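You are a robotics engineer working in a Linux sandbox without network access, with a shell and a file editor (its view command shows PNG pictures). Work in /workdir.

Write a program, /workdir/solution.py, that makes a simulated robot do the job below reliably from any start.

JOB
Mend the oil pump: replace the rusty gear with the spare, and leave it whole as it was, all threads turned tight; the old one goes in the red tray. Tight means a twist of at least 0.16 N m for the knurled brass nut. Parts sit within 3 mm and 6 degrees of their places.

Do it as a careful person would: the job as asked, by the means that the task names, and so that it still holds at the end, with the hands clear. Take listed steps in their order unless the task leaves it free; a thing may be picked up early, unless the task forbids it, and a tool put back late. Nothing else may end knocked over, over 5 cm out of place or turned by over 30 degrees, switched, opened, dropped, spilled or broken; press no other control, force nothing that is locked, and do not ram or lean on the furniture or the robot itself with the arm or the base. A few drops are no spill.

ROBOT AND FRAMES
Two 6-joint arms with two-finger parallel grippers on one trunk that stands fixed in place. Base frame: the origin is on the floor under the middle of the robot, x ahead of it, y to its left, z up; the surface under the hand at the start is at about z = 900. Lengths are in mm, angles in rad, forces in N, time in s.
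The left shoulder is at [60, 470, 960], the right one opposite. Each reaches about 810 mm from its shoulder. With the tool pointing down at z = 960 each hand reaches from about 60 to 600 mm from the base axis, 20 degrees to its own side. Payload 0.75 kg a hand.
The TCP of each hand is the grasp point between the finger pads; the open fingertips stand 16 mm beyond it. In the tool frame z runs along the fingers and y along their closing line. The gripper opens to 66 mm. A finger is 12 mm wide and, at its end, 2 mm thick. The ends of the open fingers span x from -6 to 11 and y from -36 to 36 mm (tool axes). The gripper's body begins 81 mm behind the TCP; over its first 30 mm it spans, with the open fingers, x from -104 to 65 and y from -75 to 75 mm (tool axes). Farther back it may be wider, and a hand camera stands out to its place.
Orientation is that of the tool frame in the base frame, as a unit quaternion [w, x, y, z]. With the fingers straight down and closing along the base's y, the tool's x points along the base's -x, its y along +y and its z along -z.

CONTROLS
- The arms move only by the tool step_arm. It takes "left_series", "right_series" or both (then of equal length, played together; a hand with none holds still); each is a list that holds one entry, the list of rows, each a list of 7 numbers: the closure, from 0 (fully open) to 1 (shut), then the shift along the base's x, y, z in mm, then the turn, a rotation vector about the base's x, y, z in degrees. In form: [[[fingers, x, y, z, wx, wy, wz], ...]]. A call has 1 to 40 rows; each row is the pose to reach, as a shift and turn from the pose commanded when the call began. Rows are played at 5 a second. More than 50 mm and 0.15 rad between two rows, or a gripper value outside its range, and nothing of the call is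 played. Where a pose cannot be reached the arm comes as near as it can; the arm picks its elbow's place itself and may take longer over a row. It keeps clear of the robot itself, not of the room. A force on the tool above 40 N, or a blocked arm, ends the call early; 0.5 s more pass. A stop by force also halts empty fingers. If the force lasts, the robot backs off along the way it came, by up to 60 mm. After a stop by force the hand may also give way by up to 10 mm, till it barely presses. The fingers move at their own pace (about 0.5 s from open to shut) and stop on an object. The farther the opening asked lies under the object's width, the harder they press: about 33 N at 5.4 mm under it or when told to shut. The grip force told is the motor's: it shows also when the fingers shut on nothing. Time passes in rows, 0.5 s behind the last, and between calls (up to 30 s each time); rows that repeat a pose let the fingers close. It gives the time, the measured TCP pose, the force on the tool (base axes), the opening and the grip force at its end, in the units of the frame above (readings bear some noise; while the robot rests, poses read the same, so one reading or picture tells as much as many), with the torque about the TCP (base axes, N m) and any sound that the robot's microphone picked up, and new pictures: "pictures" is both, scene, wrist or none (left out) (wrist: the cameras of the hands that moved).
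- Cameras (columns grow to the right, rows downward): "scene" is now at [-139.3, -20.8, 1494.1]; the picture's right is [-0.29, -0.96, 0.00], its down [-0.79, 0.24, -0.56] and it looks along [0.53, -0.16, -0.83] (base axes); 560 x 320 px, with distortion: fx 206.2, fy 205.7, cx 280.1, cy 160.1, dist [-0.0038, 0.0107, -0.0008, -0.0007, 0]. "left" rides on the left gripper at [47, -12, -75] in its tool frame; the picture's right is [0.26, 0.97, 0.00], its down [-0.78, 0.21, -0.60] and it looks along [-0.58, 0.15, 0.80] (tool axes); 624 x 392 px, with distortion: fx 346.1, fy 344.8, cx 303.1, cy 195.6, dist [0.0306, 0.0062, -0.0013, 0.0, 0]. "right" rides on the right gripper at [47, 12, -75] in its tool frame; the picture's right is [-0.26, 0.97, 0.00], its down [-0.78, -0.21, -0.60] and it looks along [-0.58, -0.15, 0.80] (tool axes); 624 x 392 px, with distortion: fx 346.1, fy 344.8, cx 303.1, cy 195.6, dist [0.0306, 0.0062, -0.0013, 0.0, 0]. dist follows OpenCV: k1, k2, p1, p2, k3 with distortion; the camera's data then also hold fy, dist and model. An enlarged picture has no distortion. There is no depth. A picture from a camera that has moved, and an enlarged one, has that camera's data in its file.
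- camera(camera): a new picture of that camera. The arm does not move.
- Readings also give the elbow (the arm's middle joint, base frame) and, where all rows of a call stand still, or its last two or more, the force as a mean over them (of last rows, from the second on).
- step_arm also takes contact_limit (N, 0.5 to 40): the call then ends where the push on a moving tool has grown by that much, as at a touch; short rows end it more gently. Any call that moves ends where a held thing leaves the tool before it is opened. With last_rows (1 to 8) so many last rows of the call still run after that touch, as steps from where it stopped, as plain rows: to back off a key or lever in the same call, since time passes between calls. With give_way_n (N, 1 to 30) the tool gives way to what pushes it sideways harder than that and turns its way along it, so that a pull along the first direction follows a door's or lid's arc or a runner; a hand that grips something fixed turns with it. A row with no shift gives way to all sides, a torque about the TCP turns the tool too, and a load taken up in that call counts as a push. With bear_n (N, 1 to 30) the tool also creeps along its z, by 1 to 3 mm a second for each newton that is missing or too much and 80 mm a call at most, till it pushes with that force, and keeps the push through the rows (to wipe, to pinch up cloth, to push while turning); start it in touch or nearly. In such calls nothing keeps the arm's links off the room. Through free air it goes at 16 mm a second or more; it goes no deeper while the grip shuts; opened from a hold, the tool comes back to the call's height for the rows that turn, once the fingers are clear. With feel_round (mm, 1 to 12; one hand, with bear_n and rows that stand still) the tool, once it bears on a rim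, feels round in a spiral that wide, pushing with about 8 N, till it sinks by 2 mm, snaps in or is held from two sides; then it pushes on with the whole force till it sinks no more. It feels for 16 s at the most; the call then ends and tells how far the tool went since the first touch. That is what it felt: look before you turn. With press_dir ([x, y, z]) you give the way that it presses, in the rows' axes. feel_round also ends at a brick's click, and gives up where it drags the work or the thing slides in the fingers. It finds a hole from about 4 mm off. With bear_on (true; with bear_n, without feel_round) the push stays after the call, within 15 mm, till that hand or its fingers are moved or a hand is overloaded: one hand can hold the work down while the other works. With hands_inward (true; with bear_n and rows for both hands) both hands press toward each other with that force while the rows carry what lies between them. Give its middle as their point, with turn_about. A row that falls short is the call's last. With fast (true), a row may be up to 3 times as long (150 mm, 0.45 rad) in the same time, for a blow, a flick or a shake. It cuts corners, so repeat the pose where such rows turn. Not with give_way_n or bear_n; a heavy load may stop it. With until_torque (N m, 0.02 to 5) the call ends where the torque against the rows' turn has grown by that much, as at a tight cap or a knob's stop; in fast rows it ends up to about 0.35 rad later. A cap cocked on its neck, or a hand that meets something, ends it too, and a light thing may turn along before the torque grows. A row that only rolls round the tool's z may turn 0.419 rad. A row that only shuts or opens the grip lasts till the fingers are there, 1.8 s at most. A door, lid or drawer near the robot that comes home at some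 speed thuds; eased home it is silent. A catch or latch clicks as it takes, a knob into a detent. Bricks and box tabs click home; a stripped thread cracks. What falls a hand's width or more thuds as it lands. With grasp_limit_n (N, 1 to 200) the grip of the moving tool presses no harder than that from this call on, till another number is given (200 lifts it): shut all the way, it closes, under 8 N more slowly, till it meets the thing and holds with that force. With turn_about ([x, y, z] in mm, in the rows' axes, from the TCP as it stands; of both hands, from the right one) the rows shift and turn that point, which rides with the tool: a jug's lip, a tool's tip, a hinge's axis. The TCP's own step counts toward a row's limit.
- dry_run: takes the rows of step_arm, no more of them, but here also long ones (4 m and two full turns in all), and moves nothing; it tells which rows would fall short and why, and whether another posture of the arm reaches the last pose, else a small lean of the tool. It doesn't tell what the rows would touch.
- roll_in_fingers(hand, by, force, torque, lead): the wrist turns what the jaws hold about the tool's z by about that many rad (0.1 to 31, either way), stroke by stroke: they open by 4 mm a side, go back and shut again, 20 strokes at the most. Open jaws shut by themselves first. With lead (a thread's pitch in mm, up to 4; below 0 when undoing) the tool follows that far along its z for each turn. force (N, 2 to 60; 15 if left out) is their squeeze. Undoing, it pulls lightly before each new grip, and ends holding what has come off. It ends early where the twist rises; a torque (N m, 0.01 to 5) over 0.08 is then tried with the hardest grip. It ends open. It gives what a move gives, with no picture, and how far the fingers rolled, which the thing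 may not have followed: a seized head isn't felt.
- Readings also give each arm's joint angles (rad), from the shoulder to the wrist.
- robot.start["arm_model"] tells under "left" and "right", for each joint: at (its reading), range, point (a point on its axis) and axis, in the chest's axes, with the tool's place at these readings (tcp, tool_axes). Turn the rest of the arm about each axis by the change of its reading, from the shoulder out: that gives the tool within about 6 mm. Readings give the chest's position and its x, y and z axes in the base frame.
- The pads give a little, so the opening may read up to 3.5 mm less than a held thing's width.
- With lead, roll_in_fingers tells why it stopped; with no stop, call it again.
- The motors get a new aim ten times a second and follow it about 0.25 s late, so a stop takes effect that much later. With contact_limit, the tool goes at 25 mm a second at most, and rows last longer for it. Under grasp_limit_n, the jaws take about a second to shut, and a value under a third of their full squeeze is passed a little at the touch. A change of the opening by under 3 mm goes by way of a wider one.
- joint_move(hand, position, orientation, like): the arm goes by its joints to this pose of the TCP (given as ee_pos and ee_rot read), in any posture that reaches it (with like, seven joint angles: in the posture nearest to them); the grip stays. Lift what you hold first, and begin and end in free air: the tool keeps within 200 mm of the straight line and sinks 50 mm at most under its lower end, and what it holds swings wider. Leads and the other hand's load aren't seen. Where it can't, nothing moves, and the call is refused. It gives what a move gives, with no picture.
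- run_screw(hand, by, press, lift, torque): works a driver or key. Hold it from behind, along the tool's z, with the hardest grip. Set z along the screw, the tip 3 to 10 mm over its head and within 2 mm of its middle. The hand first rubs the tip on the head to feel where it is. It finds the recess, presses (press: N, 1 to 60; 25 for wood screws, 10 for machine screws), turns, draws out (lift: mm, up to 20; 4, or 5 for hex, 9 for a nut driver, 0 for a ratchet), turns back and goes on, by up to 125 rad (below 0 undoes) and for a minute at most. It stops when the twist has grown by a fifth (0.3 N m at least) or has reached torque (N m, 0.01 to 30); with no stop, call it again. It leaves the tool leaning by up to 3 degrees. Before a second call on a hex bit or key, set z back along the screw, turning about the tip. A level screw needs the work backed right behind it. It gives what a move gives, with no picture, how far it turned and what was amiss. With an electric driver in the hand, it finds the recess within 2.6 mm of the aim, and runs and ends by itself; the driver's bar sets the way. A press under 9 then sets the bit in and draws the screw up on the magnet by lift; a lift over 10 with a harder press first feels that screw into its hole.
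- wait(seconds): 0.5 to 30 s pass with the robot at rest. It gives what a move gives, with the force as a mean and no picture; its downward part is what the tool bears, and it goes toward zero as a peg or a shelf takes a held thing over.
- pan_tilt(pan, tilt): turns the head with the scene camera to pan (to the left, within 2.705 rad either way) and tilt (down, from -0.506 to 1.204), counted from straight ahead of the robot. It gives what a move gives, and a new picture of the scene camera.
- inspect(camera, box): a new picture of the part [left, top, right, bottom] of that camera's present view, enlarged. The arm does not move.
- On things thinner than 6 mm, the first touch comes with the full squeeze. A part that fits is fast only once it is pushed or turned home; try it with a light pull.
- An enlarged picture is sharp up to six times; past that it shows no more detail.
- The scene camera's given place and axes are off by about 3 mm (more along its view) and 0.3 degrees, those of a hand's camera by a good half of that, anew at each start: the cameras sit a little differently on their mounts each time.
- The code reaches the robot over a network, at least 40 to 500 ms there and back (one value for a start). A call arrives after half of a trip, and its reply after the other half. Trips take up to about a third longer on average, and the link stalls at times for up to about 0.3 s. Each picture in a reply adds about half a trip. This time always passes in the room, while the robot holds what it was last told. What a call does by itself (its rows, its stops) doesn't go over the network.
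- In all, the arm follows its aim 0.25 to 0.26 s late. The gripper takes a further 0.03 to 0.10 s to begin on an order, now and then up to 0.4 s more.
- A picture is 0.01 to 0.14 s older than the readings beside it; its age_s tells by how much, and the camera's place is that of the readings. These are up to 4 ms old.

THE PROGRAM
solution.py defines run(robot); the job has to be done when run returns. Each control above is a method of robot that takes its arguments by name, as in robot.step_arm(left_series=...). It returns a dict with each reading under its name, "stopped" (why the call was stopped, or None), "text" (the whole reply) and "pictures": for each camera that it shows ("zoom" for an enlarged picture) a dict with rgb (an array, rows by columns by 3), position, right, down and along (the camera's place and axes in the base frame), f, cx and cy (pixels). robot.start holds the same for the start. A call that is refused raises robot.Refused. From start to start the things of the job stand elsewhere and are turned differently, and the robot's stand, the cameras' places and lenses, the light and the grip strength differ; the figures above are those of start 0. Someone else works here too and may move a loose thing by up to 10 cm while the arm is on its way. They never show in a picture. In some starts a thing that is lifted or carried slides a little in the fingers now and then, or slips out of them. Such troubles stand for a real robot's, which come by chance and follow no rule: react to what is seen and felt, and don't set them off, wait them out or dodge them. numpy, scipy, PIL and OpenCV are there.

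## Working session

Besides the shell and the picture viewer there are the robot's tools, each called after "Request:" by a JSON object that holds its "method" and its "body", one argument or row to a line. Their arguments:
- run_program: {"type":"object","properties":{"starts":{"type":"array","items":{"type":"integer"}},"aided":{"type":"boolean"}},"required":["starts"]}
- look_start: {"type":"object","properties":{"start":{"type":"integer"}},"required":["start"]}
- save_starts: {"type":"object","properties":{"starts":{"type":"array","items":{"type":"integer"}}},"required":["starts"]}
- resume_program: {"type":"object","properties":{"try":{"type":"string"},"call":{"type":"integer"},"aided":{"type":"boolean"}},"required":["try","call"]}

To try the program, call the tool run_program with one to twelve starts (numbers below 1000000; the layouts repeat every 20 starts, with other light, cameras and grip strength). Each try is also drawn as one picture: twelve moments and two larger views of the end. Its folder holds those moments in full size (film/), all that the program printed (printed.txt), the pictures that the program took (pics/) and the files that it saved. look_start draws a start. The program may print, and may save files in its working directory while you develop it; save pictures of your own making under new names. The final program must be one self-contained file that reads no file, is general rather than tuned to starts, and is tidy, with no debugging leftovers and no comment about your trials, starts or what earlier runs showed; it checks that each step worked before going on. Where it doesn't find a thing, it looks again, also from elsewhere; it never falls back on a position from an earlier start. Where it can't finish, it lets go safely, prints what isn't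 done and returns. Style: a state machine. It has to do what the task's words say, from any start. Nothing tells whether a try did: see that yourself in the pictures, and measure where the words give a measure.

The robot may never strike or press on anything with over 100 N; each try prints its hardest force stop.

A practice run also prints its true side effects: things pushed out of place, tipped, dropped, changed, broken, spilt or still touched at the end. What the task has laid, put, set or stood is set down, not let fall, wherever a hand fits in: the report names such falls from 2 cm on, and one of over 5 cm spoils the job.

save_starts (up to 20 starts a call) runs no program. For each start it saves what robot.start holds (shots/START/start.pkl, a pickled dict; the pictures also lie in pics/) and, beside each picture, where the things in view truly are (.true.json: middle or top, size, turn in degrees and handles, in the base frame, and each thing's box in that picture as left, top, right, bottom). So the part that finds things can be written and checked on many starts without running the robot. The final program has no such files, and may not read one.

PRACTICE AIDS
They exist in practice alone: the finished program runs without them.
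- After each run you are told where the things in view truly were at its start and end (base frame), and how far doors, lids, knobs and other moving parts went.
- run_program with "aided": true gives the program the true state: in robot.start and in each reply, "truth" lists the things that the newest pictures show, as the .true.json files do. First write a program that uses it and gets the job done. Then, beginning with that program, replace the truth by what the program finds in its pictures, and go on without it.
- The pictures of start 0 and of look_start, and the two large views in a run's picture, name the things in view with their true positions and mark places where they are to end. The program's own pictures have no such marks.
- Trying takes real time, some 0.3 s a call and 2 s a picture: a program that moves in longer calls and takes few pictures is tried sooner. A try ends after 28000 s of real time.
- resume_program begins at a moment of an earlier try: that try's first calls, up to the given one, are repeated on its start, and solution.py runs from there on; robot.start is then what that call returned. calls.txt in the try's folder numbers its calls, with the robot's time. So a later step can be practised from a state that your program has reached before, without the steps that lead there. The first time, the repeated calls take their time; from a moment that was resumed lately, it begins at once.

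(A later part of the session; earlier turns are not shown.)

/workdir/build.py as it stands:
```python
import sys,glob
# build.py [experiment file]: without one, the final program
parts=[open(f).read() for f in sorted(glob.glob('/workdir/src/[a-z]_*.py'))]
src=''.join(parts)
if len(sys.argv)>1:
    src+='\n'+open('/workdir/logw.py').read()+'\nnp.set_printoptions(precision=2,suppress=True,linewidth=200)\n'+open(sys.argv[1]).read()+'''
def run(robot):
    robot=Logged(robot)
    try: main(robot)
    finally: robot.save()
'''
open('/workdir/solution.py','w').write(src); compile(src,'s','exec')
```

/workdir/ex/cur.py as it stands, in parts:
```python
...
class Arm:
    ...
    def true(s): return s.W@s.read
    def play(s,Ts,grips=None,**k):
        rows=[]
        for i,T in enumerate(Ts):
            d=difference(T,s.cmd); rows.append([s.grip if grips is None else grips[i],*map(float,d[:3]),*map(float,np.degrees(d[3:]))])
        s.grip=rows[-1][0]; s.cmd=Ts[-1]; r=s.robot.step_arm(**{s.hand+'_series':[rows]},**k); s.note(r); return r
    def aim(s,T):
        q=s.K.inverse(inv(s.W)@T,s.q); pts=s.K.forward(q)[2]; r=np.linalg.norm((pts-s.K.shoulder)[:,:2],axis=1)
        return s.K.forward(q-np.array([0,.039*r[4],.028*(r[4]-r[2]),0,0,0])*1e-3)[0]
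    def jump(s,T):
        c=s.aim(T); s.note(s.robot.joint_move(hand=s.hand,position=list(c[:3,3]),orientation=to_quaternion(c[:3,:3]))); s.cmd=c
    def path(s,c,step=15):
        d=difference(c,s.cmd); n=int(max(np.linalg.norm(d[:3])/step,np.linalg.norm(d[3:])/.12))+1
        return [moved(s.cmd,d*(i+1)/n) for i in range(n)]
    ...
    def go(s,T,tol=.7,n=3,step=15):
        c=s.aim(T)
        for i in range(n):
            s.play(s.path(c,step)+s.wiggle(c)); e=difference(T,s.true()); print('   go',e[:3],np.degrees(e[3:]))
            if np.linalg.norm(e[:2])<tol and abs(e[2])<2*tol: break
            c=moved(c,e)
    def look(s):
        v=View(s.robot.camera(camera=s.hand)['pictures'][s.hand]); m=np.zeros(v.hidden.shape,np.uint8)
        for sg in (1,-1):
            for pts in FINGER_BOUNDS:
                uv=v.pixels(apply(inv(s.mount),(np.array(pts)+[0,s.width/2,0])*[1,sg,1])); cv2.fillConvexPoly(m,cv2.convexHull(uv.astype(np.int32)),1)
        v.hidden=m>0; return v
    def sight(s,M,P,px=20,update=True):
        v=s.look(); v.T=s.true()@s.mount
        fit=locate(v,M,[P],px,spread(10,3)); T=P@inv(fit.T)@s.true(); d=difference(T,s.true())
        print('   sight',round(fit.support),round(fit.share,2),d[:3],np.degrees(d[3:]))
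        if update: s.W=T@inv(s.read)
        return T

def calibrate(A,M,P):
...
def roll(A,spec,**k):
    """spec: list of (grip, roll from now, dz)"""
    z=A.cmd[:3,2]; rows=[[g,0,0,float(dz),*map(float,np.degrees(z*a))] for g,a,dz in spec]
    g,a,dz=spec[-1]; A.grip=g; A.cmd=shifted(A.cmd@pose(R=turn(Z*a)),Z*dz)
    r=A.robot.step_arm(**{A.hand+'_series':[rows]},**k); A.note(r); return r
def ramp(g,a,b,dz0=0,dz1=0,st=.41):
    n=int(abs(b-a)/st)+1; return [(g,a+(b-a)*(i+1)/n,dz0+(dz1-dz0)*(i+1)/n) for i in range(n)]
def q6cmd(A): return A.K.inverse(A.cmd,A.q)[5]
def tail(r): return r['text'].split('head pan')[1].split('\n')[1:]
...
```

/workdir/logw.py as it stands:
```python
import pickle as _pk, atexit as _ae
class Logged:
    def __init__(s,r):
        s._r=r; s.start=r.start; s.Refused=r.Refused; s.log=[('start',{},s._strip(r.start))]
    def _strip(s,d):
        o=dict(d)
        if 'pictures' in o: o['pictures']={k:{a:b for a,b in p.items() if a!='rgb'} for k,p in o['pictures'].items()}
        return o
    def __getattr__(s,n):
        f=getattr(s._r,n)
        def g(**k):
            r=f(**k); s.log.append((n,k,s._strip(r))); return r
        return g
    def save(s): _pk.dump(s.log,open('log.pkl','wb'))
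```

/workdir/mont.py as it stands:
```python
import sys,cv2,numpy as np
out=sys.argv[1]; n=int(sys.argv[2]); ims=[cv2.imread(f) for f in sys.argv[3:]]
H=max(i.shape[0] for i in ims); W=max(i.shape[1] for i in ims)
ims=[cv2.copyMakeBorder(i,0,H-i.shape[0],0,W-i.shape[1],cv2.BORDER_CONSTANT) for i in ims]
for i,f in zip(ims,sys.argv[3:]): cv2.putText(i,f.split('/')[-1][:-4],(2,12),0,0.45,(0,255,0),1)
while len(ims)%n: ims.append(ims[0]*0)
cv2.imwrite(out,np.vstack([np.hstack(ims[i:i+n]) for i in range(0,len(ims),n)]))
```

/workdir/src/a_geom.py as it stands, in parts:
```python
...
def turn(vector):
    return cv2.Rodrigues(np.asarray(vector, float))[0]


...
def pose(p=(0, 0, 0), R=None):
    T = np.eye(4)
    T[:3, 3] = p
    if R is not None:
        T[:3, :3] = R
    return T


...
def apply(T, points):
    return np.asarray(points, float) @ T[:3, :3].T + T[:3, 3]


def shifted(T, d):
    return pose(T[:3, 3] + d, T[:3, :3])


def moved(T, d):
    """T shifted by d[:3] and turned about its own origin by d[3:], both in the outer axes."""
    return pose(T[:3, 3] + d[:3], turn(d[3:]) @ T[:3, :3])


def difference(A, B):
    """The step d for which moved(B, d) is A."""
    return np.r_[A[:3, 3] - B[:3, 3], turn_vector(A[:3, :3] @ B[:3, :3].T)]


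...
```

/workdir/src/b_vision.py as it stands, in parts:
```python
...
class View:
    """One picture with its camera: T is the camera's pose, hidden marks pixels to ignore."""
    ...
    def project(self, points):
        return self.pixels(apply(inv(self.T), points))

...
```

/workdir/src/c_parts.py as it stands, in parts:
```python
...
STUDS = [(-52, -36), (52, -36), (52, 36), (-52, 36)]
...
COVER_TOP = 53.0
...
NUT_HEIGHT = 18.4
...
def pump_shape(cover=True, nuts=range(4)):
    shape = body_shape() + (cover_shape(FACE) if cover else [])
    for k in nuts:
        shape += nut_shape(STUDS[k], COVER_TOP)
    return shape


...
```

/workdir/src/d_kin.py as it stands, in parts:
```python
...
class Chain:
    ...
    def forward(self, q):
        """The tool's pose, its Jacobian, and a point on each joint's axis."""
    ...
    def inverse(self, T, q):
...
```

Request:
{"method": "run_program", "body": {
  "starts": [3,7],
  "aided": true
}}

```text
start 3: the program ran to its end; ended at 103 s after 66 calls; force stops 1, the hardest at 44 N; side effects: none; picture: runs/009_start3/film.png
truly, at the start (base frame, mm): oil pump body middle [362.0, -137.0, 932.0], turned -112.0 degrees; splined driving gear middle [369.0, -120.0, 952.0], turned -112.0 degrees; spare middle [396.0, 144.0, 924.0], turned -142.0 degrees; pump cover middle [362.0, -137.0, 957.0], turned -112.0 degrees; knurled brass nut middle [348.0, -75.0, 962.0], turned -112.0 degrees; knurled brass nut middle [415.0, -102.0, 962.0], turned -112.0 degrees; knurled brass nut middle [309.0, -171.0, 962.0], turned -112.0 degrees; knurled brass nut middle [375.0, -199.0, 962.0], turned -112.0 degrees; red tray top [510.0, 83.0, 904.0], turned -92.0 degrees; spare part block middle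 [335.0, 50.0, 909.0], turned -90.0 degrees; pliers handle middle [491.0, -112.0, 906.0], turned to -0.0 degrees (shut 0.0, open 14.0); red tray middle [510.0, 83.0, 915.0], turned -92.0 degrees; circlip pliers middle [521.0, -131.0, 905.0], turned -90.0 degrees; neutral switch middle [589.0, -196.0, 910.0], turned -135.0 degrees; breather middle [592.0, -217.0, 907.0], turned 37.0 degrees; washer middle [590.0, -238.0, 901.0], turned -90.0 degrees
truly, at the end (base frame, mm): oil pump body middle [362.0, -137.0, 932.0], turned -112.0 degrees; splined driving gear middle [369.0, -120.0, 952.0], turned -112.0 degrees; spare middle [396.0, 144.0, 924.0], turned -142.0 degrees; pump cover middle [362.0, -137.0, 957.0], turned -112.0 degrees; knurled brass nut middle [348.0, -75.0, 962.0], turned -112.0 degrees; knurled brass nut middle [415.0, -102.0, 962.0], turned -112.0 degrees; knurled brass nut middle [309.0, -171.0, 967.0], turned 113.0 degrees; knurled brass nut middle [375.0, -199.0, 962.0], turned -112.0 degrees; red tray top [510.0, 83.0, 904.0], turned -92.0 degrees; pliers handle middle [491.0, -112.0, 906.0], turned to -0.0 degrees (shut 0.0, open 14.0); spare part block middle [335.0, 50.0, 909.0], turned -90.0 degrees; circlip pliers middle [521.0, -131.0, 905.0], turned -90.0 degrees; neutral switch middle [589.0, -196.0, 910.0], turned -135.0 degrees; pump drive gear middle [611.0, -146.0, 907.0], turned -96.0 degrees; pump ring gear middle [616.0, -146.0, 907.0], turned -95.0 degrees; red tray middle [510.0, 83.0, 915.0], turned -92.0 degrees
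truly, parts that move: pliers handle turns from 0 (shut) to 14 (open) degrees: -0 at the start, -0 to -0 on the way, -0 at the end
3 turns 3.68 q6 -2.89 nut0 [-0.85 -0.23  7.85] 20.2 [ 0.4  0.5 -0.8] [-0.12  0.04 -0.05] []
  back dt 4.0 2.894 nut0 [-0.93 -0.29  8.06] [([309.0, -171.0, 967.0], 112.0, 0)] []
stroke 4 dt 4.4 turns 4.6 q6 -2.882 nut0 [-1.22 -0.14  8.85] 19.9 [ 1.2  0.1 -0.1] [ 0.13  0.07 -0.06] []
  pull 5.915480004483584 [ -0.6  -1.7 -18.6] []
off [([348.0, -75.0, 962.0], -112.0, 0), ([415.0, -102.0, 962.0], -112.0, 0), ([309.0, -171.0, 968.0], 73.0, 0), ([375.0, -199.0, 962.0], -112.0, 0)]
STOPPED stopped in row 2 (right hand): the held thing left the tool; the commanded pose is now the measured one
   go [-0.5  -1.16 -6.3 ] [-1.09  1.08  0.24]
   go [-0.8  -1.26 -6.09] [-0.81  0.57 -0.35]
   go [-1.   -1.36 -6.08] [-0.62  0.39  0.01]
STOPPED stopped in row 2 (right hand): the force on the tool passed its limit at 44 N (the readings are from after the stop); the commanded pose is now the measured one
   go [-0.51 -1.25 -6.5 ] [-0.66  0.5  -0.13]
down [-1.89  0.29 21.05] [-0.4  1.   7.7] ['stops so far: 1, the hardest at 44 N']
down [-2.08  0.3  20.92] [ 1.4  1.4 14.3] ['stops so far: 1, the hardest at 44 N']
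down [-2.15  0.23 20.81] [-2.1 -0.4 18.5] ['stops so far: 1, the hardest at 44 N']
down [-2.39  0.3  20.69] [-4.  -4.3 24.7] ['stops so far: 1, the hardest at 44 N']
down [-2.47  0.26 20.57] [-4.7 -3.8 30.4] ['stops so far: 1, the hardest at 44 N']
[([348.0, -75.0, 962.0], -112.0, 0), ([415.0, -102.0, 962.0], -112.0, 0), ([309.0, -171.0, 968.0], 73.0, 0), ([375.0, -199.0, 962.0], -112.0, 0)]
start 0.13 [-2.61  1.46 20.62] [-8.7 -9.5 20.5] [0.02 0.05 0.01] ['stops so far: 1, the hardest at 44 N']
start 0.26 [-2.36  2.42 20.39] [-7.3 -9.6 21. ] [ 0.07 -0.02  0.05] ['stops so far: 1, the hardest at 44 N']
start 0.39 [-1.01  2.3  19.98] [ -8.6 -10.8  21.6] [-0.08 -0.12  0.06] ['stops so far: 1, the hardest at 44 N']
start 0.51 [-0.36  2.07 19.61] [-7.6 -9.5 21.3] [-0.09 -0.06  0.06] ['stops so far: 1, the hardest at 44 N']
start 0.63 [ 0.1   1.06 19.27] [-2.9 -4.4 29.6] [-0.38  0.38  0.06] ['stops so far: 1, the hardest at 44 N']
start 0.76 [-0.4  -0.15 19.18] [-6.3 -7.5 31.2] [-0.25  0.36  0.03] ['stops so far: 1, the hardest at 44 N']
start 0.89 [-1.59 -0.38 19.33] [-3.9 -6.  30.9] [-0.17  0.4   0.01] ['stops so far: 1, the hardest at 44 N']
  pull 7.718055884281284 [-3.6 -6.2 -4. ] ['stops so far: 1, the hardest at 44 N']
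[([348.0, -75.0, 962.0], -112.0, 0), ([415.0, -102.0, 962.0], -112.0, 0), ([309.0, -171.0, 967.0], 113.0, 0), ([375.0, -199.0, 962.0], -112.0, 0)]

start 7: the program ran to its end; ended at 167 s after 77 calls; force stops 0; side effects: op nut2 is still touched; picture: runs/009_start7/film.png
truly, at the start (base frame, mm): oil pump body middle [453.0, -101.0, 932.0], turned -72.0 degrees; splined driving gear middle [447.0, -84.0, 952.0], turned -72.0 degrees; spare middle [472.0, 195.0, 924.0], turned 172.0 degrees; pump cover middle [453.0, -101.0, 957.0], turned -72.0 degrees; knurled brass nut middle [402.0, -63.0, 962.0], turned -72.0 degrees; knurled brass nut middle [471.0, -41.0, 962.0], turned -72.0 degrees; knurled brass nut middle [435.0, -162.0, 962.0], turned -72.0 degrees; knurled brass nut middle [503.0, -139.0, 962.0], turned -72.0 degrees; red tray top [636.0, 142.0, 904.0], turned -102.0 degrees; spare part block middle [449.0, 82.0, 909.0], turned -96.0 degrees; steel tongs middle [465.0, -936.0, 908.0], turned -90.0 degrees; leaflet middle [592.0, -472.0, 1033.0], turned -92.0 degrees; pliers handle middle [591.0, -63.0, 906.0], turned to -0.0 degrees (shut 0.0, open 14.0); red tray middle [636.0, 142.0, 915.0], turned -102.0 degrees
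truly, at the end (base frame, mm): oil pump body middle [453.0, -101.0, 932.0], turned -72.0 degrees; splined driving gear middle [447.0, -84.0, 952.0], turned -72.0 degrees; spare middle [472.0, 195.0, 924.0], turned 172.0 degrees; pump cover middle [453.0, -101.0, 957.0], turned -72.0 degrees; knurled brass nut middle [402.0, -63.0, 962.0], turned -72.0 degrees; knurled brass nut middle [471.0, -41.0, 962.0], turned -72.0 degrees; knurled brass nut middle [435.0, -162.0, 969.0], turned 101.0 degrees; knurled brass nut middle [503.0, -140.0, 962.0], turned -72.0 degrees; red tray top [636.0, 142.0, 904.0], turned -102.0 degrees; pliers handle middle [591.0, -63.0, 906.0], turned to -0.0 degrees (shut 0.0, open 14.0); circlip pliers middle [621.0, -81.0, 905.0], turned -90.0 degrees; spare part block middle [449.0, 82.0, 909.0], turned -96.0 degrees; neutral switch middle [689.0, -147.0, 910.0], turned -135.0 degrees; pump drive gear middle [711.0, -96.0, 907.0], turned -96.0 degrees; pump ring gear middle [716.0, -96.0, 907.0], turned -95.0 degrees; shift arm middle [730.0, -180.0, 908.0], turned -109.0 degrees
truly, parts that move: pliers handle turns from 0 (shut) to 14 (open) degrees: -0 at the start, -0 to -0 on the way, -0 at the end
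 nut0 [-0.    0.4   7.04] 20.7 [ 1.9  3.3 -0.1] [ 0.06  0.13 -0.03] []
  back dt 4.2 2.892 nut0 [ 0.61 -0.75  7.77] [([435.0, -162.0, 965.0], -128.0, 0)] []
stroke 2 dt 5.4 turns 2.76 q6 -2.882 nut0 [0.65 0.21 9.05] 20.1 [-1.2 -0.3 -3. ] [ 0.24 -0.25 -0.07] []
  back dt 4.5 2.894 nut0 [ 1.01 -0.93  9.58] [([435.0, -162.0, 966.0], -157.0, 0)] []
stroke 3 dt 5.4 turns 3.68 q6 -2.883 nut0 [ 0.56  0.19 10.65] 20.1 [-0.1  0.6 -1.3] [ 0.18 -0.25 -0.02] []
  back dt 4.6 2.897 nut0 [ 0.71 -0.6  10.87] [([435.0, -162.0, 967.0], 170.0, 0)] []
stroke 4 dt 5.5 turns 4.6 q6 -2.89 nut0 [-0.12  0.33 12.14] 20.0 [2.1 1.5 0.5] [ 0.07 -0.1  -0.04] []
  pull 4.104665736783545 [ -4.8  -4.3 -20.4] []
  back dt 4.5 2.894 nut0 [-0.05 -1.33 13.56] [([435.0, -162.0, 968.0], 133.0, 0)] []
   go [-0.92 -0.24 -0.93] [0. 0. 0.]
   go [ 0.38 -0.14  2.66] [ 0.05 -0.1   0.  ]
stroke 5 dt 4.7 turns 5.52 q6 -2.894 nut0 [-0.33  0.29  8.33] 20.1 [ 4.8  5.1 -1.9] [ 0.04 -0.06 -0.03] []
  pull 4.107712900911338 [ -4.6  -4.1 -23.6] []
  back dt 4.3 2.897 nut0 [ 0.44  0.02 10.76] [([435.0, -162.0, 969.0], 97.0, 0)] []
stroke 6 dt 5.5 turns 6.45 q6 -2.892 nut0 [ 0.21  0.25 12.45] 20.6 [-0.7 -1.5 -0.7] [ 0.06 -0.04 -0.04] []
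  pull 12.806667825759178 [-4.3 -4.6 -5.8] []
off [([402.0, -63.0, 962.0], -72.0, 0), ([471.0, -41.0, 962.0], -72.0, 0), ([434.0, -163.0, 984.0], 64.0, 1), ([503.0, -140.0, 962.0], -72.0, 0), ([706.0, -191.0, 903.0], -80.0, 0)]
   go [ 0.3 -0.1 -0.1] [-0.   -0.   -0.14]
down [ 0.23  0.91 24.03] [5.  3.9 3.7] []
down [ 0.55  0.73 20.64] [4.  3.4 3.2] []
down [ 0.65  0.56 17.15] [5.3 4.4 3. ] []
down [ 0.66  0.28 13.85] [3.8 4.6 4.4] []
down [-0.31  0.33 11.63] [6.7 5.5 5.8] []
[([402.0, -63.0, 962.0], -72.0, 0), ([471.0, -41.0, 962.0], -72.0, 0), ([435.0, -162.0, 970.0], 63.0, 0), ([503.0, -140.0, 962.0], -72.0, 0)]
start 0.13 [-0.09  0.54 11.33] [7.6 6.7 8.7] [-0.28  0.36  0.02] []
start 0.25 [ 0.3   0.44 11.13] [6.3 5.5 8.2] [-0.18  0.19  0.04] []
start 0.38 [ 0.43  0.11 10.83] [5.6 3.8 6.9] [-0.23  0.11  0.05] []
start 0.51 [ 0.4  -0.21 10.53] [6.4 5.7 8.6] [-0.34  0.21  0.05] []
start 0.64 [ 0.17 -0.35 10.44] [10.1  6.9  9.6] [-0.29  0.3   0.06] []
start 0.76 [-0.13 -0.01 10.35] [-6.1 -3.9 -2.7] [ 0.15 -0.33  0.06] []
start 0.89 [-0.14 -0.   10.24] [5.5 5.5 5. ] [-0.27  0.15  0.03] []
  pull 10.745766532738912 [ -8.5  -6.3 -19. ] []
[([402.0, -63.0, 962.0], -72.0, 0), ([471.0, -41.0, 962.0], -72.0, 0), ([435.0, -162.0, 969.0], 101.0, 0), ([503.0, -140.0, 962.0], -72.0, 0)]
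```

```bash
cd /workdir && cat runs/009_start3/printed.txt | head -40; echo ------; cat runs/009_start7/printed.txt | head -30; ls runs/009_start7/pics runs/009_start3/pics
```

```text
   sight 447 0.78 [ 3.31 -1.54 -1.28] [0.29 1.71 0.32]
   sight 454 0.81 [ 0.68 -0.52 -0.39] [ 0.01  0.15 -0.01]
   sight 396 0.82 [-2.83  1.99 -0.02] [-0.2   0.31 -0.01]
   sight 245 0.72 [-5.55 -0.71  0.54] [-0.24  0.44  0.21]
mount [-2.49 -1.43  0.04 -3.12  1.05 -0.  ] res [-0.05  0.14  0.44  0.2  -0.13  0.06 -0.15 -0.01 -0.5 ]
   sight 230 0.7 [-2.3  -1.49  0.44] [-0.1   0.48  0.17]
   sight 306 0.8 [-0.2   0.34 -0.99] [-0.01 -0.38 -0.4 ]
   go [-0.09 -1.27  0.76] [-0.19  0.14  0.03]
   go [0.5  0.73 0.45] [ 0.27 -0.2   0.14]
   go [ 0.66  1.53 -0.75] [ 0.26 -0.09 -0.32]
   sight 285 0.77 [ 1.16 -0.31  0.2 ] [ 0.22  0.04 -0.07]
   go [ 0.3   0.64 -0.98] [-0.06  0.1  -0.02]
   go [-0.53 -0.08  1.34] [ 0.05 -0.13  0.09]
q6 2.894 2.8998461173938646
w 20.2
z+roll ok 2.503
fast pure 1.2 row 1 steps farther than a row can; nothing moved
fast pure .8 row 1 steps farther than a row can; nothing moved
fast .44 ok 2.061
stroke 0 dt 3.6 turns 0.92 q6 -2.902 nut0 [-0.76 -0.26  2.75] 19.8 [-2.4 -3.1 -0.1] [ 0.24 -0.18 -0.03] []
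  back dt 4.3 2.89 nut0 [-0.71 -0.21  3.36] [([309.0, -171.0, 964.0], -141.0, 0)] []
stroke 1 dt 4.5 turns 1.84 q6 -2.88 nut0 [-1.09 -0.24  4.35] 20.0 [-2.6 -2.9 -5. ] [ 0.24 -0.24 -0.01] []
  back dt 4.1 2.892 nut0 [-0.25  0.29  5.08] [([309.0, -171.0, 965.0], -178.0, 0)] []
stroke 2 dt 4.4 turns 2.76 q6 -2.882 nut0 [-1.11 -0.15  5.95] 19.9 [-2.3 -1.9 -0.7] [ 0.21 -0.18  0.02] []
  back dt 4.0 2.892 nut0 [-0.07  0.39  6.69] [([309.0, -171.0, 966.0], 147.0, 0)] []
stroke 3 dt 4.3 turns 3.68 q6 -2.89 nut0 [-0.85 -0.23  7.85] 20.2 [ 0.4  0.5 -0.8] [-0.12  0.04 -0.05] []
  back dt 4.0 2.894 nut0 [-0.93 -0.29  8.06] [([309.0, -171.0, 967.0], 112.0, 0)] []
stroke 4 dt 4.4 turns 4.6 q6 -2.882 nut0 [-1.22 -0.14  8.85] 19.9 [ 1.2  0.1 -0.1] [ 0.13  0.07 -0.06] []
  pull 5.915480004483584 [ -0.6  -1.7 -18.6] []
off [([348.0, -75.0, 962.0], -112.0, 0), ([415.0, -102.0, 962.0], -112.0, 0), ([309.0, -171.0, 968.0], 73.0, 0), ([375.0, -199.0, 962.0], -112.0, 0)]
STOPPED stopped in row 2 (right hand): the held thing left the tool; the commanded pose is now the measured one
   go [-0.5  -1.16 -6.3 ] [-1.09  1.08  0.24]
   go [-0.8  -1.26 -6.09] [-0.81  0.57 -0.35]
   go [-1.   -1.36 -6.08] [-0.62  0.39  0.01]
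STOPPED stopped in row 2 (right hand): the force on the tool passed its limit at 44 N (the readings are from after the stop); the commanded pose is now the measured one
   go [-0.51 -1.25 -6.5 ] [-0.66  0.5  -0.13]
down [-1.89  0.29 21.05] [-0.4  1.   7.7] ['stops so far: 1, the hardest at 44 N']
down [-2.08  0.3  20.92] [ 1.4  1.4 14.3] ['stops so far: 1, the hardest at 44 N']
down [-2.15  0.23 20.81] [-2.1 -0.4 18.5] ['stops so far: 1, the hardest at 44 N']
down [-2.39  0.3  20.69] [-4.  -4.3 24.7] ['stops so far: 1, the hardest at 44 N']
------
   sight 333 0.81 [ 1.25 -2.45  0.46] [-1.36 -0.01 -0.06]
   sight 339 0.8 [-0.37 -0.15 -0.18] [-0.08  0.06  0.03]
   sight 392 0.77 [ 0.88  0.63 -0.15] [-0.24  0.03  0.08]
   sight 328 0.76 [0.7  2.58 0.52] [-0.31 -0.2   0.15]
mount [-0.29  1.33  0.06  0.21 -1.46  0.  ] res [-0.13  0.02  0.24  0.18  0.09  0.22 -0.05 -0.11 -0.46]
   sight 333 0.77 [-0.33  1.38  0.43] [-0.3  -0.23  0.16]
   sight 262 0.82 [ 0.09  0.4  -1.74] [0.14 0.26 0.06]
   go [-0.29 -0.23  2.85] [ 0.26 -0.36  0.07]
   go [ 1.01  0.39 -0.37] [-0.2   0.09 -0.05]
   go [-0.29  0.47 -1.07] [ 0.15  0.09 -0.05]
   sight 266 0.8 [-0.08  0.74  0.37] [0.08 0.06 0.2 ]
   go [ 0.29 -0.69  1.97] [ 0.06 -0.19 -0.02]
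   go [-0.01 -0.92  0.58] [0.06 0.04 0.09]
   go [-1.02  1.39  1.22] [ 0.06 -0.07  0.09]
q6 2.897 2.8987691297707507
w 20.8
z+roll ok 2.496
fast pure 1.2 row 1 steps farther than a row can; nothing moved
fast pure .8 row 1 steps farther than a row can; nothing moved
fast .44 ok 2.058
stroke 0 dt 4.1 turns 0.92 q6 -2.901 nut0 [ 1.27 -0.13  3.16] 20.8 [-1.   1.  -3.4] [ 0.39 -0.09 -0.05] []
  back dt 5.3 2.894 nut0 [ 0.21 -0.69  5.96] [([435.0, -162.0, 964.0], -100.0, 0)] []
stroke 1 dt 6.2 turns 1.84 q6 -2.885 nut0 [-0.    0.4   7.04] 20.7 [ 1.9  3.3 -0.1] [ 0.06  0.13 -0.03] []
  back dt 4.2 2.892 nut0 [ 0.61 -0.75  7.77] [([435.0, -162.0, 965.0], -128.0, 0)] []
stroke 2 dt 5.4 turns 2.76 q6 -2.882 nut0 [0.65 0.21 9.05] 20.1 [-1.2 -0.3 -3. ] [ 0.24 -0.25 -0.07] []
  back dt 4.5 2.894 nut0 [ 1.01 -0.93  9.58] [([435.0, -162.0, 966.0], -157.0, 0)] []
stroke 3 dt 5.4 turns 3.68 q6 -2.883 nut0 [ 0.56  0.19 10.65] 20.1 [-0.1  0.6 -1.3] [ 0.18 -0.25 -0.02] []
  back dt 4.6 2.897 nut0 [ 0.71 -0.6  10.87] [([435.0, -162.0, 967.0], 170.0, 0)] []
stroke 4 dt 5.5 turns 4.6 q6 -2.89 nut0 [-0.12  0.33 12.14] 20.0 [2.1 1.5 0.5] [ 0.07 -0.1  -0.04] []
  pull 4.104665736783545 [ -4.8  -4.3 -20.4] []
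runs/009_start3/pics:
000_left.json
000_left.png
000_right.json
000_right.png
000_scene.json
000_scene.png
002_right.json
002_right.png
004_right.json
004_right.png
007_right.json
007_right.png
009_right.json
009_right.png
010_right.json
010_right.png
014_right.json
014_right.png
019_right.json
019_right.png
032_zoom.json
032_zoom.png
034_right.json
034_right.png
035_zoom.json
035_zoom.png
039_right.json
039_right.png
043_right.json
043_right.png
047_right.json
047_right.png
051_right.json
051_right.png
055_right.json
055_right.png
056_zoom.json
056_zoom.png
057_zoom.json
057_zoom.png
071_right.json
071_right.png
081_right.json
081_right.png

runs/009_start7/pics:
000_left.json
000_left.png
000_right.json
000_right.png
000_scene.json
000_scene.png
004_right.json
004_right.png
006_right.json
006_right.png
009_right.json
009_right.png
011_right.json
011_right.png
012_right.json
012_right.png
017_right.json
017_right.png
022_right.json
022_right.png
037_zoom.json
037_zoom.png
040_right.json
040_right.png
041_zoom.json
041_zoom.png
045_right.json
045_right.png
049_right.json
049_right.png
053_right.json
053_right.png
061_right.json
061_right.png
070_right.json
070_right.png
075_right.json
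075_right.png
078_right.json
078_right.png
079_zoom.json
079_zoom.png
080_zoom.json
080_zoom.png
090_right.json
090_right.png
101_right.json
101_right.png
```

```bash
cd /workdir && cat > ex/m.py <<'E'
def hyst(A):
    rng=np.random.default_rng(1)
    for at in ([300,-250,1020],[470,-130,1040]):
        A.jump(pose(at,D)); q0=A.K.inverse(A.cmd,A.q); band=np.array([4,16,-11,6,7,6])*1e-3
        for u in list(np.arange(0,3.1,.5))+list(np.arange(2.6,-3.1,-.4))+list(np.arange(-2.6,.1,.4)):
            c=A.K.forward(q0+band*u)[0]; A.play([c])
        q=q0.copy()
        for i in range(20):
            q=q0+np.abs(band)*rng.uniform(-2.5,2.5,6); c=A.K.forward(q)[0]; d=difference(c,A.cmd); n=[1,2,4][i%3]
            A.play([moved(A.cmd,d*(k+1)/n) for k in range(n)])
            if i%5==0: A.play([A.cmd]*5)
def main(robot):
    t=robot.start['truth'][0]; P=pose([*t['centre'][:2],900],turn(Z*np.radians(t['yaw'])))
    A=Arm(robot,'right'); M=pump_shape(); calibrate(A,M,P)
    def tr(name): return [(t['centre'],t['yaw'],t['tilt']) for t in robot.log[-1][2]['truth'] if name in t['name']]
    if t['centre'][0]>440: 
        hyst(A); order=[1]
    else: order=[1,0,2,3]
    left=[0,1,2,3]
    for n,k in enumerate(order):
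        top=apply(P,[*STUDS[k],NUT_HEIGHT+COVER_TOP]); R=D; M=pump_shape(nuts=left)
        A.jump(pose(top+Z*45,R)); A.play([A.cmd]*2,[.52]*2); A.sight(M,P)
        A.go(pose(top+Z*3,R),n=2); A.sight(M,P); A.go(pose(top+Z*3,R),n=2)
        if n==0:
            roll(A,[(1,0,0)]); roll(A,ramp(1,0,-1.2)); roll(A,ramp(1,0,.6)); q0=A.q[5]; c0=q6cmd(A); A.look(); print(tr('nut'))
            for i in range(30):
                r=roll(A,[(1,.05,0)]*2); 
                if i%3==2: A.look()
                print('tighten',round(q6cmd(A)-c0,2),round(A.q[5]-q0,3),A.torque,A.width,r['right_gripper_force'],tail(r),[x[1] for x in tr('nut')] if i%3==2 else '')
            roll(A,[(.52,0,0)]); A.look(); print(tr('nut'))
            if len(order)==1: return
        total=0
        for j in range(8):
            roll(A,[(.52,0,0)]+ramp(.52,0,2.9-q6cmd(A)))
            want=top+Z*(3+total/6.283*1.25); e=want-A.true()[:3,3]
            if np.linalg.norm(e[:2])>2 or abs(e[2])>2.5: A.go(pose(want,A.true()[:3,:3]),n=2)
            a=-5.8 if j<7 else -3.6; q0=A.q[5]; roll(A,[(1,0,0)]*3+ramp(1,0,a,0,-a*1.25/6.28)); total+=q0-A.q[5]
        A.play(A.path(shifted(A.cmd,Z*40))); A.look(); print('off',A.width,tr('nut')); left.remove(k)
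        park=np.array([230+45*n,-300,900+NUT_HEIGHT+3]); A.play(A.path(A.aim(pose(park+Z*90,D)),30)); A.go(pose(park+Z*12,D),n=1)
        for i in range(6): A.play([shifted(A.cmd,-Z*4)]); print('  set',A.true()[2,3],A.force)
        A.play([A.cmd]*2,[.4]*2); A.play(A.path(shifted(A.cmd,Z*50))); A.look(); A.play(A.path(shifted(A.cmd,Z*50)))
    M=pump_shape(nuts=[]); R=P[:3,:3]@np.diag([1.,-1,-1]); g=pose(apply(P,[12,0,71]),R)
    A.jump(shifted(g,Z*45)); A.play([A.cmd]*2,[.3]*2); A.sight(M,P); A.go(g,n=2); A.sight(M,P); A.go(g,n=2); A.play([A.cmd]*2,[1]*2); print('boss',A.width); A.look()
    for i in range(8): A.play(A.path(shifted(A.cmd,Z*8),4)); print('  lift',A.true()[:3,3]-g[:3,3],A.force,A.torque)
    A.look(); print(tr('cover'))
    park=np.array([290,-420,900+25]); A.play(A.path(A.aim(pose(park+Z*100,R)),30)); A.look(); A.go(pose(park+Z*15,R),n=1)
    for i in range(7): A.play([shifted(A.cmd,-Z*4)]); print('  set',A.true()[2,3],A.force)
    A.play([A.cmd]*2,[0]*2); A.play(A.path(shifted(A.cmd,Z*60))); A.look(); A.play(A.path(shifted(A.cmd,Z*60)))
    v=View(robot.start['pictures']['scene']); u=v.project(apply(P,[0,0,46])); robot.inspect(camera='scene',box=[int(u[0]-46),int(u[1]-26),int(u[0]+47),int(u[1]+27)])
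    A.jump(pose(apply(P,[18,0,110]),R))
    for a,h in ((0,110),(0,85),(1.5,110),(3.1,110)):
        A.jump(pose(apply(P,[18,0,h]),turn(Z*a)@R)); A.look(); print([t for t in robot.log[-1][2]['truth'] if 'gear' in t['name'] or 'gask' in t['name']] if a==3.1 else '')
E
cat ex/base.py ex/m.py > ex/cur.py; python3 build.py ex/cur.py
```

```text
(no output)
```

Request:
{"method": "run_program", "body": {
  "starts": [3,7],
  "aided": true
}}

```text
start 3: the program ran to its end; ended at 504 s after 255 calls; force stops 0; side effects: none; picture: runs/010_start3/film.png
truly, at the start (base frame, mm): oil pump body middle [362.0, -137.0, 932.0], turned -112.0 degrees; splined driving gear middle [369.0, -120.0, 952.0], turned -112.0 degrees; spare middle [396.0, 144.0, 924.0], turned -142.0 degrees; pump cover middle [362.0, -137.0, 957.0], turned -112.0 degrees; knurled brass nut middle [348.0, -75.0, 962.0], turned -112.0 degrees; knurled brass nut middle [415.0, -102.0, 962.0], turned -112.0 degrees; knurled brass nut middle [309.0, -171.0, 962.0], turned -112.0 degrees; knurled brass nut middle [375.0, -199.0, 962.0], turned -112.0 degrees; red tray top [510.0, 83.0, 904.0], turned -92.0 degrees; spare part block middle [335.0, 50.0, 909.0], turned -90.0 degrees; pliers handle middle [491.0, -112.0, 906.0], turned to -0.0 degrees (shut 0.0, open 14.0); red tray middle [510.0, 83.0, 915.0], turned -92.0 degrees; circlip pliers middle [521.0, -131.0, 905.0], turned -90.0 degrees; neutral switch middle [589.0, -196.0, 910.0], turned -135.0 degrees; breather middle [592.0, -217.0, 907.0], turned 37.0 degrees; washer middle [590.0, -238.0, 901.0], turned -90.0 degrees
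truly, at the end (base frame, mm): oil pump body middle [362.0, -137.0, 932.0], turned -112.0 degrees; splined driving gear middle [368.0, -121.0, 952.0], turned -113.0 degrees; spare middle [396.0, 144.0, 924.0], turned -142.0 degrees; pump cover middle [291.0, -405.0, 911.0], turned -117.0 degrees; knurled brass nut middle [277.0, -297.0, 909.0], turned 141.0 degrees; knurled brass nut middle [366.0, -297.0, 909.0], turned 108.0 degrees; knurled brass nut middle [236.0, -296.0, 909.0], turned 39.0 degrees; knurled brass nut middle [325.0, -297.0, 909.0], turned 145.0 degrees; rusty gear middle [355.0, -154.0, 941.0], turned -96.0 degrees; red tray top [510.0, 83.0, 904.0], turned -92.0 degrees; pliers handle middle [491.0, -112.0, 906.0], turned to -0.0 degrees (shut 0.0, open 14.0); circlip pliers middle [521.0, -131.0, 905.0], turned -90.0 degrees; spare part block middle [335.0, 50.0, 909.0], turned -90.0 degrees; pump drive gear middle [611.0, -146.0, 907.0], turned -96.0 degrees; pump ring gear middle [616.0, -146.0, 907.0], turned -95.0 degrees; red tray middle [510.0, 83.0, 915.0], turned -92.0 degrees
truly, parts that move: pliers handle turns from 0 (shut) to 14 (open) degrees: -0 at the start, -0 to -0 on the way, -0 at the end; spanners drawer slides from 0 (shut) to 400 (open) mm: 0 at the start, 0 to 0 on the way, 0 at the end
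3  0.06]
   sight 185 0.77 [ 2.02 -0.81 -0.95] [ 0.01  0.13 -0.19]
   go [ 0.46 -0.01  2.32] [ 0.32 -0.13  0.13]
   go [-0.44 -0.58 -0.66] [-0.15 -0.01 -0.21]
   go [0.35 0.09 4.33] [ 0.27 -0.24 -0.1 ]
   go [-1.51 -0.17 -0.11] [-0.12  0.19  0.16]
   go [-0.58  1.22  2.22] [ 0.32 -0.08  0.15]
   go [-0.02 -0.25  0.78] [-0.1  -0.05 -0.41]
off 20.0 [([277.0, -297.0, 909.0], 141.0, 0), ([415.0, -101.0, 1014.0], -160.0, 2), ([236.0, -296.0, 909.0], 39.0, 0), ([325.0, -297.0, 909.0], 145.0, 0)]
   go [ 0.26 -0.03 -0.72] [-0.03  0.22  0.02]
  set 933.4872807247941 [3.5 1.1 3. ]
  set 931.178294477155 [0.9 0.9 2.9]
  set 927.6868253253901 [0.5 1.  3.1]
  set 923.6969836279953 [-0.5 -0.2  3. ]
  set 922.961359556486 [-0.1  0.6 13.3]
  set 921.9478070661944 [-3.  -1.1 17.6]
   sight 195 0.78 [-2.22  1.63 -1.38] [-0.63 -0.   -0.16]
   go [-0.23 -0.57  2.51] [ 0.15  0.03 -0.16]
   go [0.19 0.03 0.39] [0.16 0.03 0.26]
   sight 165 0.64 [ 1.13 -0.55  0.25] [ 0.01 -0.13 -0.23]
   go [-0.13  0.28  0.42] [ 0.04  0.1  -0.18]
boss 25.8
  lift [-0.32 -0.99  4.  ] [-2.9 -2.4 -6.4] [ 0.18 -0.16  0.05]
  lift [ 0.29 -0.9  10.08] [-2.4 -2.6 -6.7] [ 0.16 -0.16  0.03]
  lift [ 0.31 -0.91 16.79] [-0.2 -0.4 -7.4] [ 0.07 -0.16 -0.01]
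  lift [ 0.74 -0.92 23.57] [ 0.2 -0.4 -8. ] [ 0.09 -0.14  0.01]
  lift [ 1.4  -0.54 31.06] [-0.7 -0.5 -6.8] [ 0.13 -0.19 -0.02]
  lift [ 2.38  0.45 39.53] [-2.4 -1.7 -7.3] [ 0.09 -0.15  0.02]
  lift [ 3.15  0.83 47.31] [-1.8 -1.  -7.3] [ 0.1  -0.18 -0.02]
  lift [ 3.21  0.52 55.11] [-1.2 -1.7 -7.2] [ 0.09 -0.15  0.04]
[([362.0, -136.0, 1013.0], -112.0, 1)]
   go [ 1.04  0.9  -0.4 ] [-0.05  0.03 -0.02]
  set 938.9539954331403 [0.4 0.1 1.9]
  set 934.4414044888367 [0.3 1.3 0.6]
  set 930.5336726274732 [ 0.2 -0.3  0.9]
  set 926.7424450985234 [ 0.5 -0.1  4. ]
  set 926.1160728056716 [-2.2 -1.6 19.1]
  set 924.8969974875512 [-5.  -2.7 23.2]
  set 924.0905051900455 [-7.1 -1.9 34.3]



[{'name': 'splined driving gear', 'centre': [368.0, -121.0, 952.0], 'size': [41.0, 41.0, 71.0], 'yaw': -113.0, 'tilt': 0, 'foot_top_z': [917.0, 988.0]}, {'name': 'rusty gear', 'centre': [355.0, -154.0, 941.0], 'size': [41.0, 41.0, 48.0], 'yaw': -96.0, 'tilt': 0, 'foot_top_z': [917.0, 965.0]}, {'name': 'pump drive gear', 'centre': [611.0, -146.0, 907.0], 'size': [65.0, 65.0, 14.0], 'yaw': -96.0, 'tilt': 0, 'foot_top_z': [900.0, 914.0]}, {'name': 'pump ring gear', 'centre': [616.0, -146.0, 907.0], 'size': [86.0, 86.0, 14.0], 'yaw': -95.0, 'tilt': 0, 'foot_top_z': [900.0, 914.0]}]

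start 7: the program ran to its end; ended at 255 s after 172 calls; force stops 0; side effects: none; picture: runs/010_start7/film.png
truly, at the start (base frame, mm): oil pump body middle [453.0, -101.0, 932.0], turned -72.0 degrees; splined driving gear middle [447.0, -84.0, 952.0], turned -72.0 degrees; spare middle [472.0, 195.0, 924.0], turned 172.0 degrees; pump cover middle [453.0, -101.0, 957.0], turned -72.0 degrees; knurled brass nut middle [402.0, -63.0, 962.0], turned -72.0 degrees; knurled brass nut middle [471.0, -41.0, 962.0], turned -72.0 degrees; knurled brass nut middle [435.0, -162.0, 962.0], turned -72.0 degrees; knurled brass nut middle [503.0, -139.0, 962.0], turned -72.0 degrees; red tray top [636.0, 142.0, 904.0], turned -102.0 degrees; spare part block middle [449.0, 82.0, 909.0], turned -96.0 degrees; steel tongs middle [465.0, -936.0, 908.0], turned -90.0 degrees; leaflet middle [592.0, -472.0, 1033.0], turned -92.0 degrees; pliers handle middle [591.0, -63.0, 906.0], turned to -0.0 degrees (shut 0.0, open 14.0); red tray middle [636.0, 142.0, 915.0], turned -102.0 degrees
truly, at the end (base frame, mm): oil pump body middle [453.0, -101.0, 932.0], turned -72.0 degrees; splined driving gear middle [447.0, -84.0, 952.0], turned -72.0 degrees; spare middle [472.0, 195.0, 924.0], turned 172.0 degrees; pump cover middle [453.0, -101.0, 957.0], turned -72.0 degrees; knurled brass nut middle [402.0, -63.0, 962.0], turned -72.0 degrees; knurled brass nut middle [471.0, -41.0, 962.0], turned -72.0 degrees; knurled brass nut middle [435.0, -162.0, 962.0], turned -90.0 degrees; knurled brass nut middle [503.0, -139.0, 962.0], turned -72.0 degrees; red tray top [636.0, 142.0, 904.0], turned -102.0 degrees; pliers handle middle [591.0, -63.0, 906.0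], turned to -0.0 degrees (shut 0.0, open 14.0); circlip pliers middle [621.0, -81.0, 905.0], turned -90.0 degrees; spare part block middle [449.0, 82.0, 909.0], turned -96.0 degrees; pump drive gear middle [711.0, -96.0, 907.0], turned -96.0 degrees; pump ring gear middle [716.0, -96.0, 907.0], turned -95.0 degrees; leaflet middle [592.0, -472.0, 1033.0], turned -92.0 degrees; red tray middle [636.0, 142.0, 915.0], turned -102.0 degrees
truly, parts that move: pliers handle turns from 0 (shut) to 14 (open) degrees: -0 at the start, -0 to -0 on the way, -0 at the end
   sight 256 0.82 [-0.    0.46 -2.09] [ 0.23  0.25 -0.  ]
   go [-0.86  0.48  2.46] [ 0.01 -0.33 -0.08]
   go [ 0.24 -0.35  1.58] [0.13 0.24 0.14]
   sight 266 0.79 [0.16 0.72 0.3 ] [0.14 0.05 0.27]
   go [0.47 0.52 0.84] [ 0.22 -0.14  0.1 ]
   go [ 0.38 -0.41  3.57] [-0.01 -0.15 -0.24]
[([402.0, -63.0, 962.0], -72.0, 0), ([471.0, -41.0, 962.0], -72.0, 0), ([435.0, -162.0, 963.0], -37.0, 0), ([503.0, -139.0, 962.0], -72.0, 0), ([693.0, -202.0, 904.0], -90.0, 0), ([706.0, -191.0, 903.0], -80.0, 0)]
tighten 0.05 0.051 [ 0.16 -0.36  0.04] 20.1 24.6 [] 
tighten 0.1 0.1 [ 0.02 -0.16  0.02] 20.1 25.4 [] 
tighten 0.15 0.147 [ 0.14 -0.3   0.02] 20.1 25.1 [] [-72.0, -72.0, -45.0, -72.0]
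tighten 0.2 0.198 [0.04 0.26 0.01] 20.1 24.8 [] 
tighten 0.25 0.246 [ 0.12 -0.29  0.07] 20.1 24.6 [] 
tighten 0.3 0.302 [0.12 0.15 0.05] 20.1 24.9 [] [-72.0, -72.0, -54.0, -72.0]
tighten 0.35 0.348 [ 0.14 -0.34  0.07] 20.1 24.9 [] 
tighten 0.4 0.402 [-0.03  0.29  0.06] 20.1 24.5 [] 
tighten 0.45 0.451 [0.01 0.19 0.02] 20.1 25.3 [] [-72.0, -72.0, -63.0, -72.0, -90.0]
tighten 0.5 0.499 [ 0.18 -0.29  0.04] 20.1 24.3 [] 
tighten 0.55 0.547 [0.08 0.06 0.03] 20.1 24.8 [] 
tighten 0.6 0.599 [0.04 0.19 0.07] 20.1 25.0 [] [-72.0, -72.0, -71.0, -72.0, -90.0]
tighten 0.65 0.641 [ 0.18 -0.35  0.12] 20.1 24.8 [] 
tighten 0.7 0.691 [0.08 0.16 0.12] 20.1 24.8 [] 
tighten 0.75 0.735 [ 0.11 -0.29  0.13] 20.1 25.1 [] [-72.0, -72.0, -79.0, -72.0, -90.0]
tighten 0.8 0.782 [0.09 0.14 0.16] 20.1 24.8 [] 
tighten 0.85 0.829 [ 0.16 -0.07  0.24] 20.1 25.0 [] 
tighten 0.9 0.88 [ 0.19 -0.09  0.25] 20.1 25.3 [] [-72.0, -72.0, -85.0, -72.0, -90.0]
tighten 0.95 0.922 [ 0.02 -0.14  0.29] 20.2 24.7 [] 
tighten 1.0 0.976 [ 0.15 -0.27  0.31] 20.2 25.1 [] 
tighten 1.05 1.025 [ 0.29 -0.16  0.29] 20.3 25.0 [] [-72.0, -72.0, -88.0, -72.0]
tighten 1.1 1.072 [ 0.26 -0.11  0.26] 20.8 24.3 [] 
tighten 1.15 1.128 [ 0.21 -0.08  0.26] 20.5 24.9 [] 
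tighten 1.2 1.18 [-0.23  0.23  0.25] 20.5 25.1 [] [-72.0, -72.0, -89.0, -72.0]
tighten 1.25 1.248 [0.05 0.   0.1 ] 20.4 25.1 [] 
tighten 1.3 1.283 [ 0.16 -0.05  0.17] 20.4 24.7 [] 
tighten 1.35 1.346 [-0.07  0.18  0.13] 20.0 25.0 [] [-72.0, -72.0, -90.0, -72.0]
tighten 1.4 1.39 [-0.05  0.09  0.13] 19.8 24.9 [] 
tighten 1.45 1.438 [-0.23  0.24  0.17] 19.7 24.9 [] 
tighten 1.5 1.484 [-0.1   0.12  0.2 ] 19.7 24.6 [] [-72.0, -72.0, -90.0, -72.0]
[([402.0, -63.0, 962.0], -72.0, 0), ([471.0, -41.0, 962.0], -72.0, 0), ([435.0, -162.0, 962.0], -90.0, 0), ([503.0, -139.0, 962.0], -72.0, 0)]
```

```bash
cd /workdir && grep -A32 "^tighten 0.05" runs/010_start3/printed.txt | cut -c1-150 | tail -24; grep -c . runs/010_start3/printed.txt; ls runs/010_start3/pics/*.png | tail -12; tail -12 runs/010_start3/calls.txt
```

```text
tighten 0.5 0.504 [ 0.25 -0.06  0.04] 19.7 32.9 [] 
tighten 0.55 0.55 [ 0.22 -0.02  0.05] 19.7 33.3 [] 
tighten 0.6 0.598 [0.26 0.03 0.06] 19.7 33.5 [] [-112.0, -112.0, -109.0, -112.0, -90.0]
tighten 0.65 0.647 [0.25 0.   0.06] 19.7 33.0 [] 
tighten 0.7 0.694 [ 0.21 -0.02  0.12] 19.7 32.8 [] 
tighten 0.75 0.743 [ 0.29 -0.04  0.1 ] 19.7 33.3 [] [-112.0, -112.0, -117.0, -112.0, -90.0]
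tighten 0.8 0.797 [ 0.19 -0.1   0.08] 19.7 33.3 [] 
tighten 0.85 0.836 [ 0.23 -0.08  0.15] 19.8 33.0 [] 
tighten 0.9 0.876 [ 0.11 -0.02  0.22] 19.8 33.3 [] [-112.0, -112.0, -123.0, -112.0, -90.0]
tighten 0.95 0.918 [-0.24  0.07  0.27] 19.8 33.0 [] 
tighten 1.0 0.965 [-0.06 -0.08  0.34] 20.0 33.0 [] 
tighten 1.05 1.012 [-0.27  0.08  0.38] 20.0 33.5 [] [-112.0, -112.0, -129.0, -112.0]
tighten 1.1 1.059 [-0.24  0.15  0.38] 20.2 33.1 [] 
tighten 1.15 1.111 [ 0.04 -0.18  0.4 ] 20.2 32.8 [] 
tighten 1.2 1.171 [ 0.23 -0.05  0.32] 20.3 33.2 [] [-112.0, -112.0, -131.0, -112.0]
tighten 1.25 1.225 [0.11 0.01 0.29] 20.3 32.9 [] 
tighten 1.3 1.276 [-0.22  0.18  0.24] 20.3 32.8 [] 
tighten 1.35 1.34 [-0.04 -0.02  0.18] 20.5 32.7 [] [-112.0, -112.0, -132.0, -112.0]
tighten 1.4 1.38 [-0.11  0.16  0.22] 20.2 32.4 [] 
tighten 1.45 1.42 [-0.02  0.14  0.35] 20.2 33.1 [] 
tighten 1.5 1.488 [-0.14  0.16  0.13] 20.1 32.3 [] [-112.0, -112.0, -132.0, -112.0]
[([348.0, -75.0, 962.0], -112.0, 0), ([415.0, -102.0, 962.0], -112.0, 0), ([309.0, -171.0, 962.0], -132.0, 0), ([375.0, -199.0, 962.0], -112.0, 0)]
   go [0.08 1.   1.09] [ 0.47 -0.1  -0.17]
   go [-0.32 -1.2   0.88] [0.03 0.16 0.  ]
124
runs/010_start3/pics/251_right.png
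runs/010_start3/pics/255_right.png
runs/010_start3/pics/259_right.png
runs/010_start3/pics/262_right.png
runs/010_start3/pics/271_right.png
runs/010_start3/pics/273_right.png
runs/010_start3/pics/285_right.png
runs/010_start3/pics/287_zoom.png
runs/010_start3/pics/290_right.png
runs/010_start3/pics/292_right.png
runs/010_start3/pics/294_right.png
runs/010_start3/pics/296_right.png
244 492.1 s camera
245 493.8 s step_arm
246 493.9 s inspect
247 495.5 s joint_move
248 496.3 s joint_move
249 496.6 s camera
250 497.6 s joint_move
251 497.7 s camera
252 499.7 s joint_move
253 499.8 s camera
254 504.1 s joint_move
255 504.2 s camera
```

```bash
cd /workdir && R=runs/010_start3/pics; python3 mont.py v/a.png 3 $R/290_right.png $R/292_right.png $R/294_right.png $R/296_right.png $R/287_zoom.png $R/285_right.png $R/259_right.png $R/262_right.png $R/271_right.png
```

```text
(no output)
```

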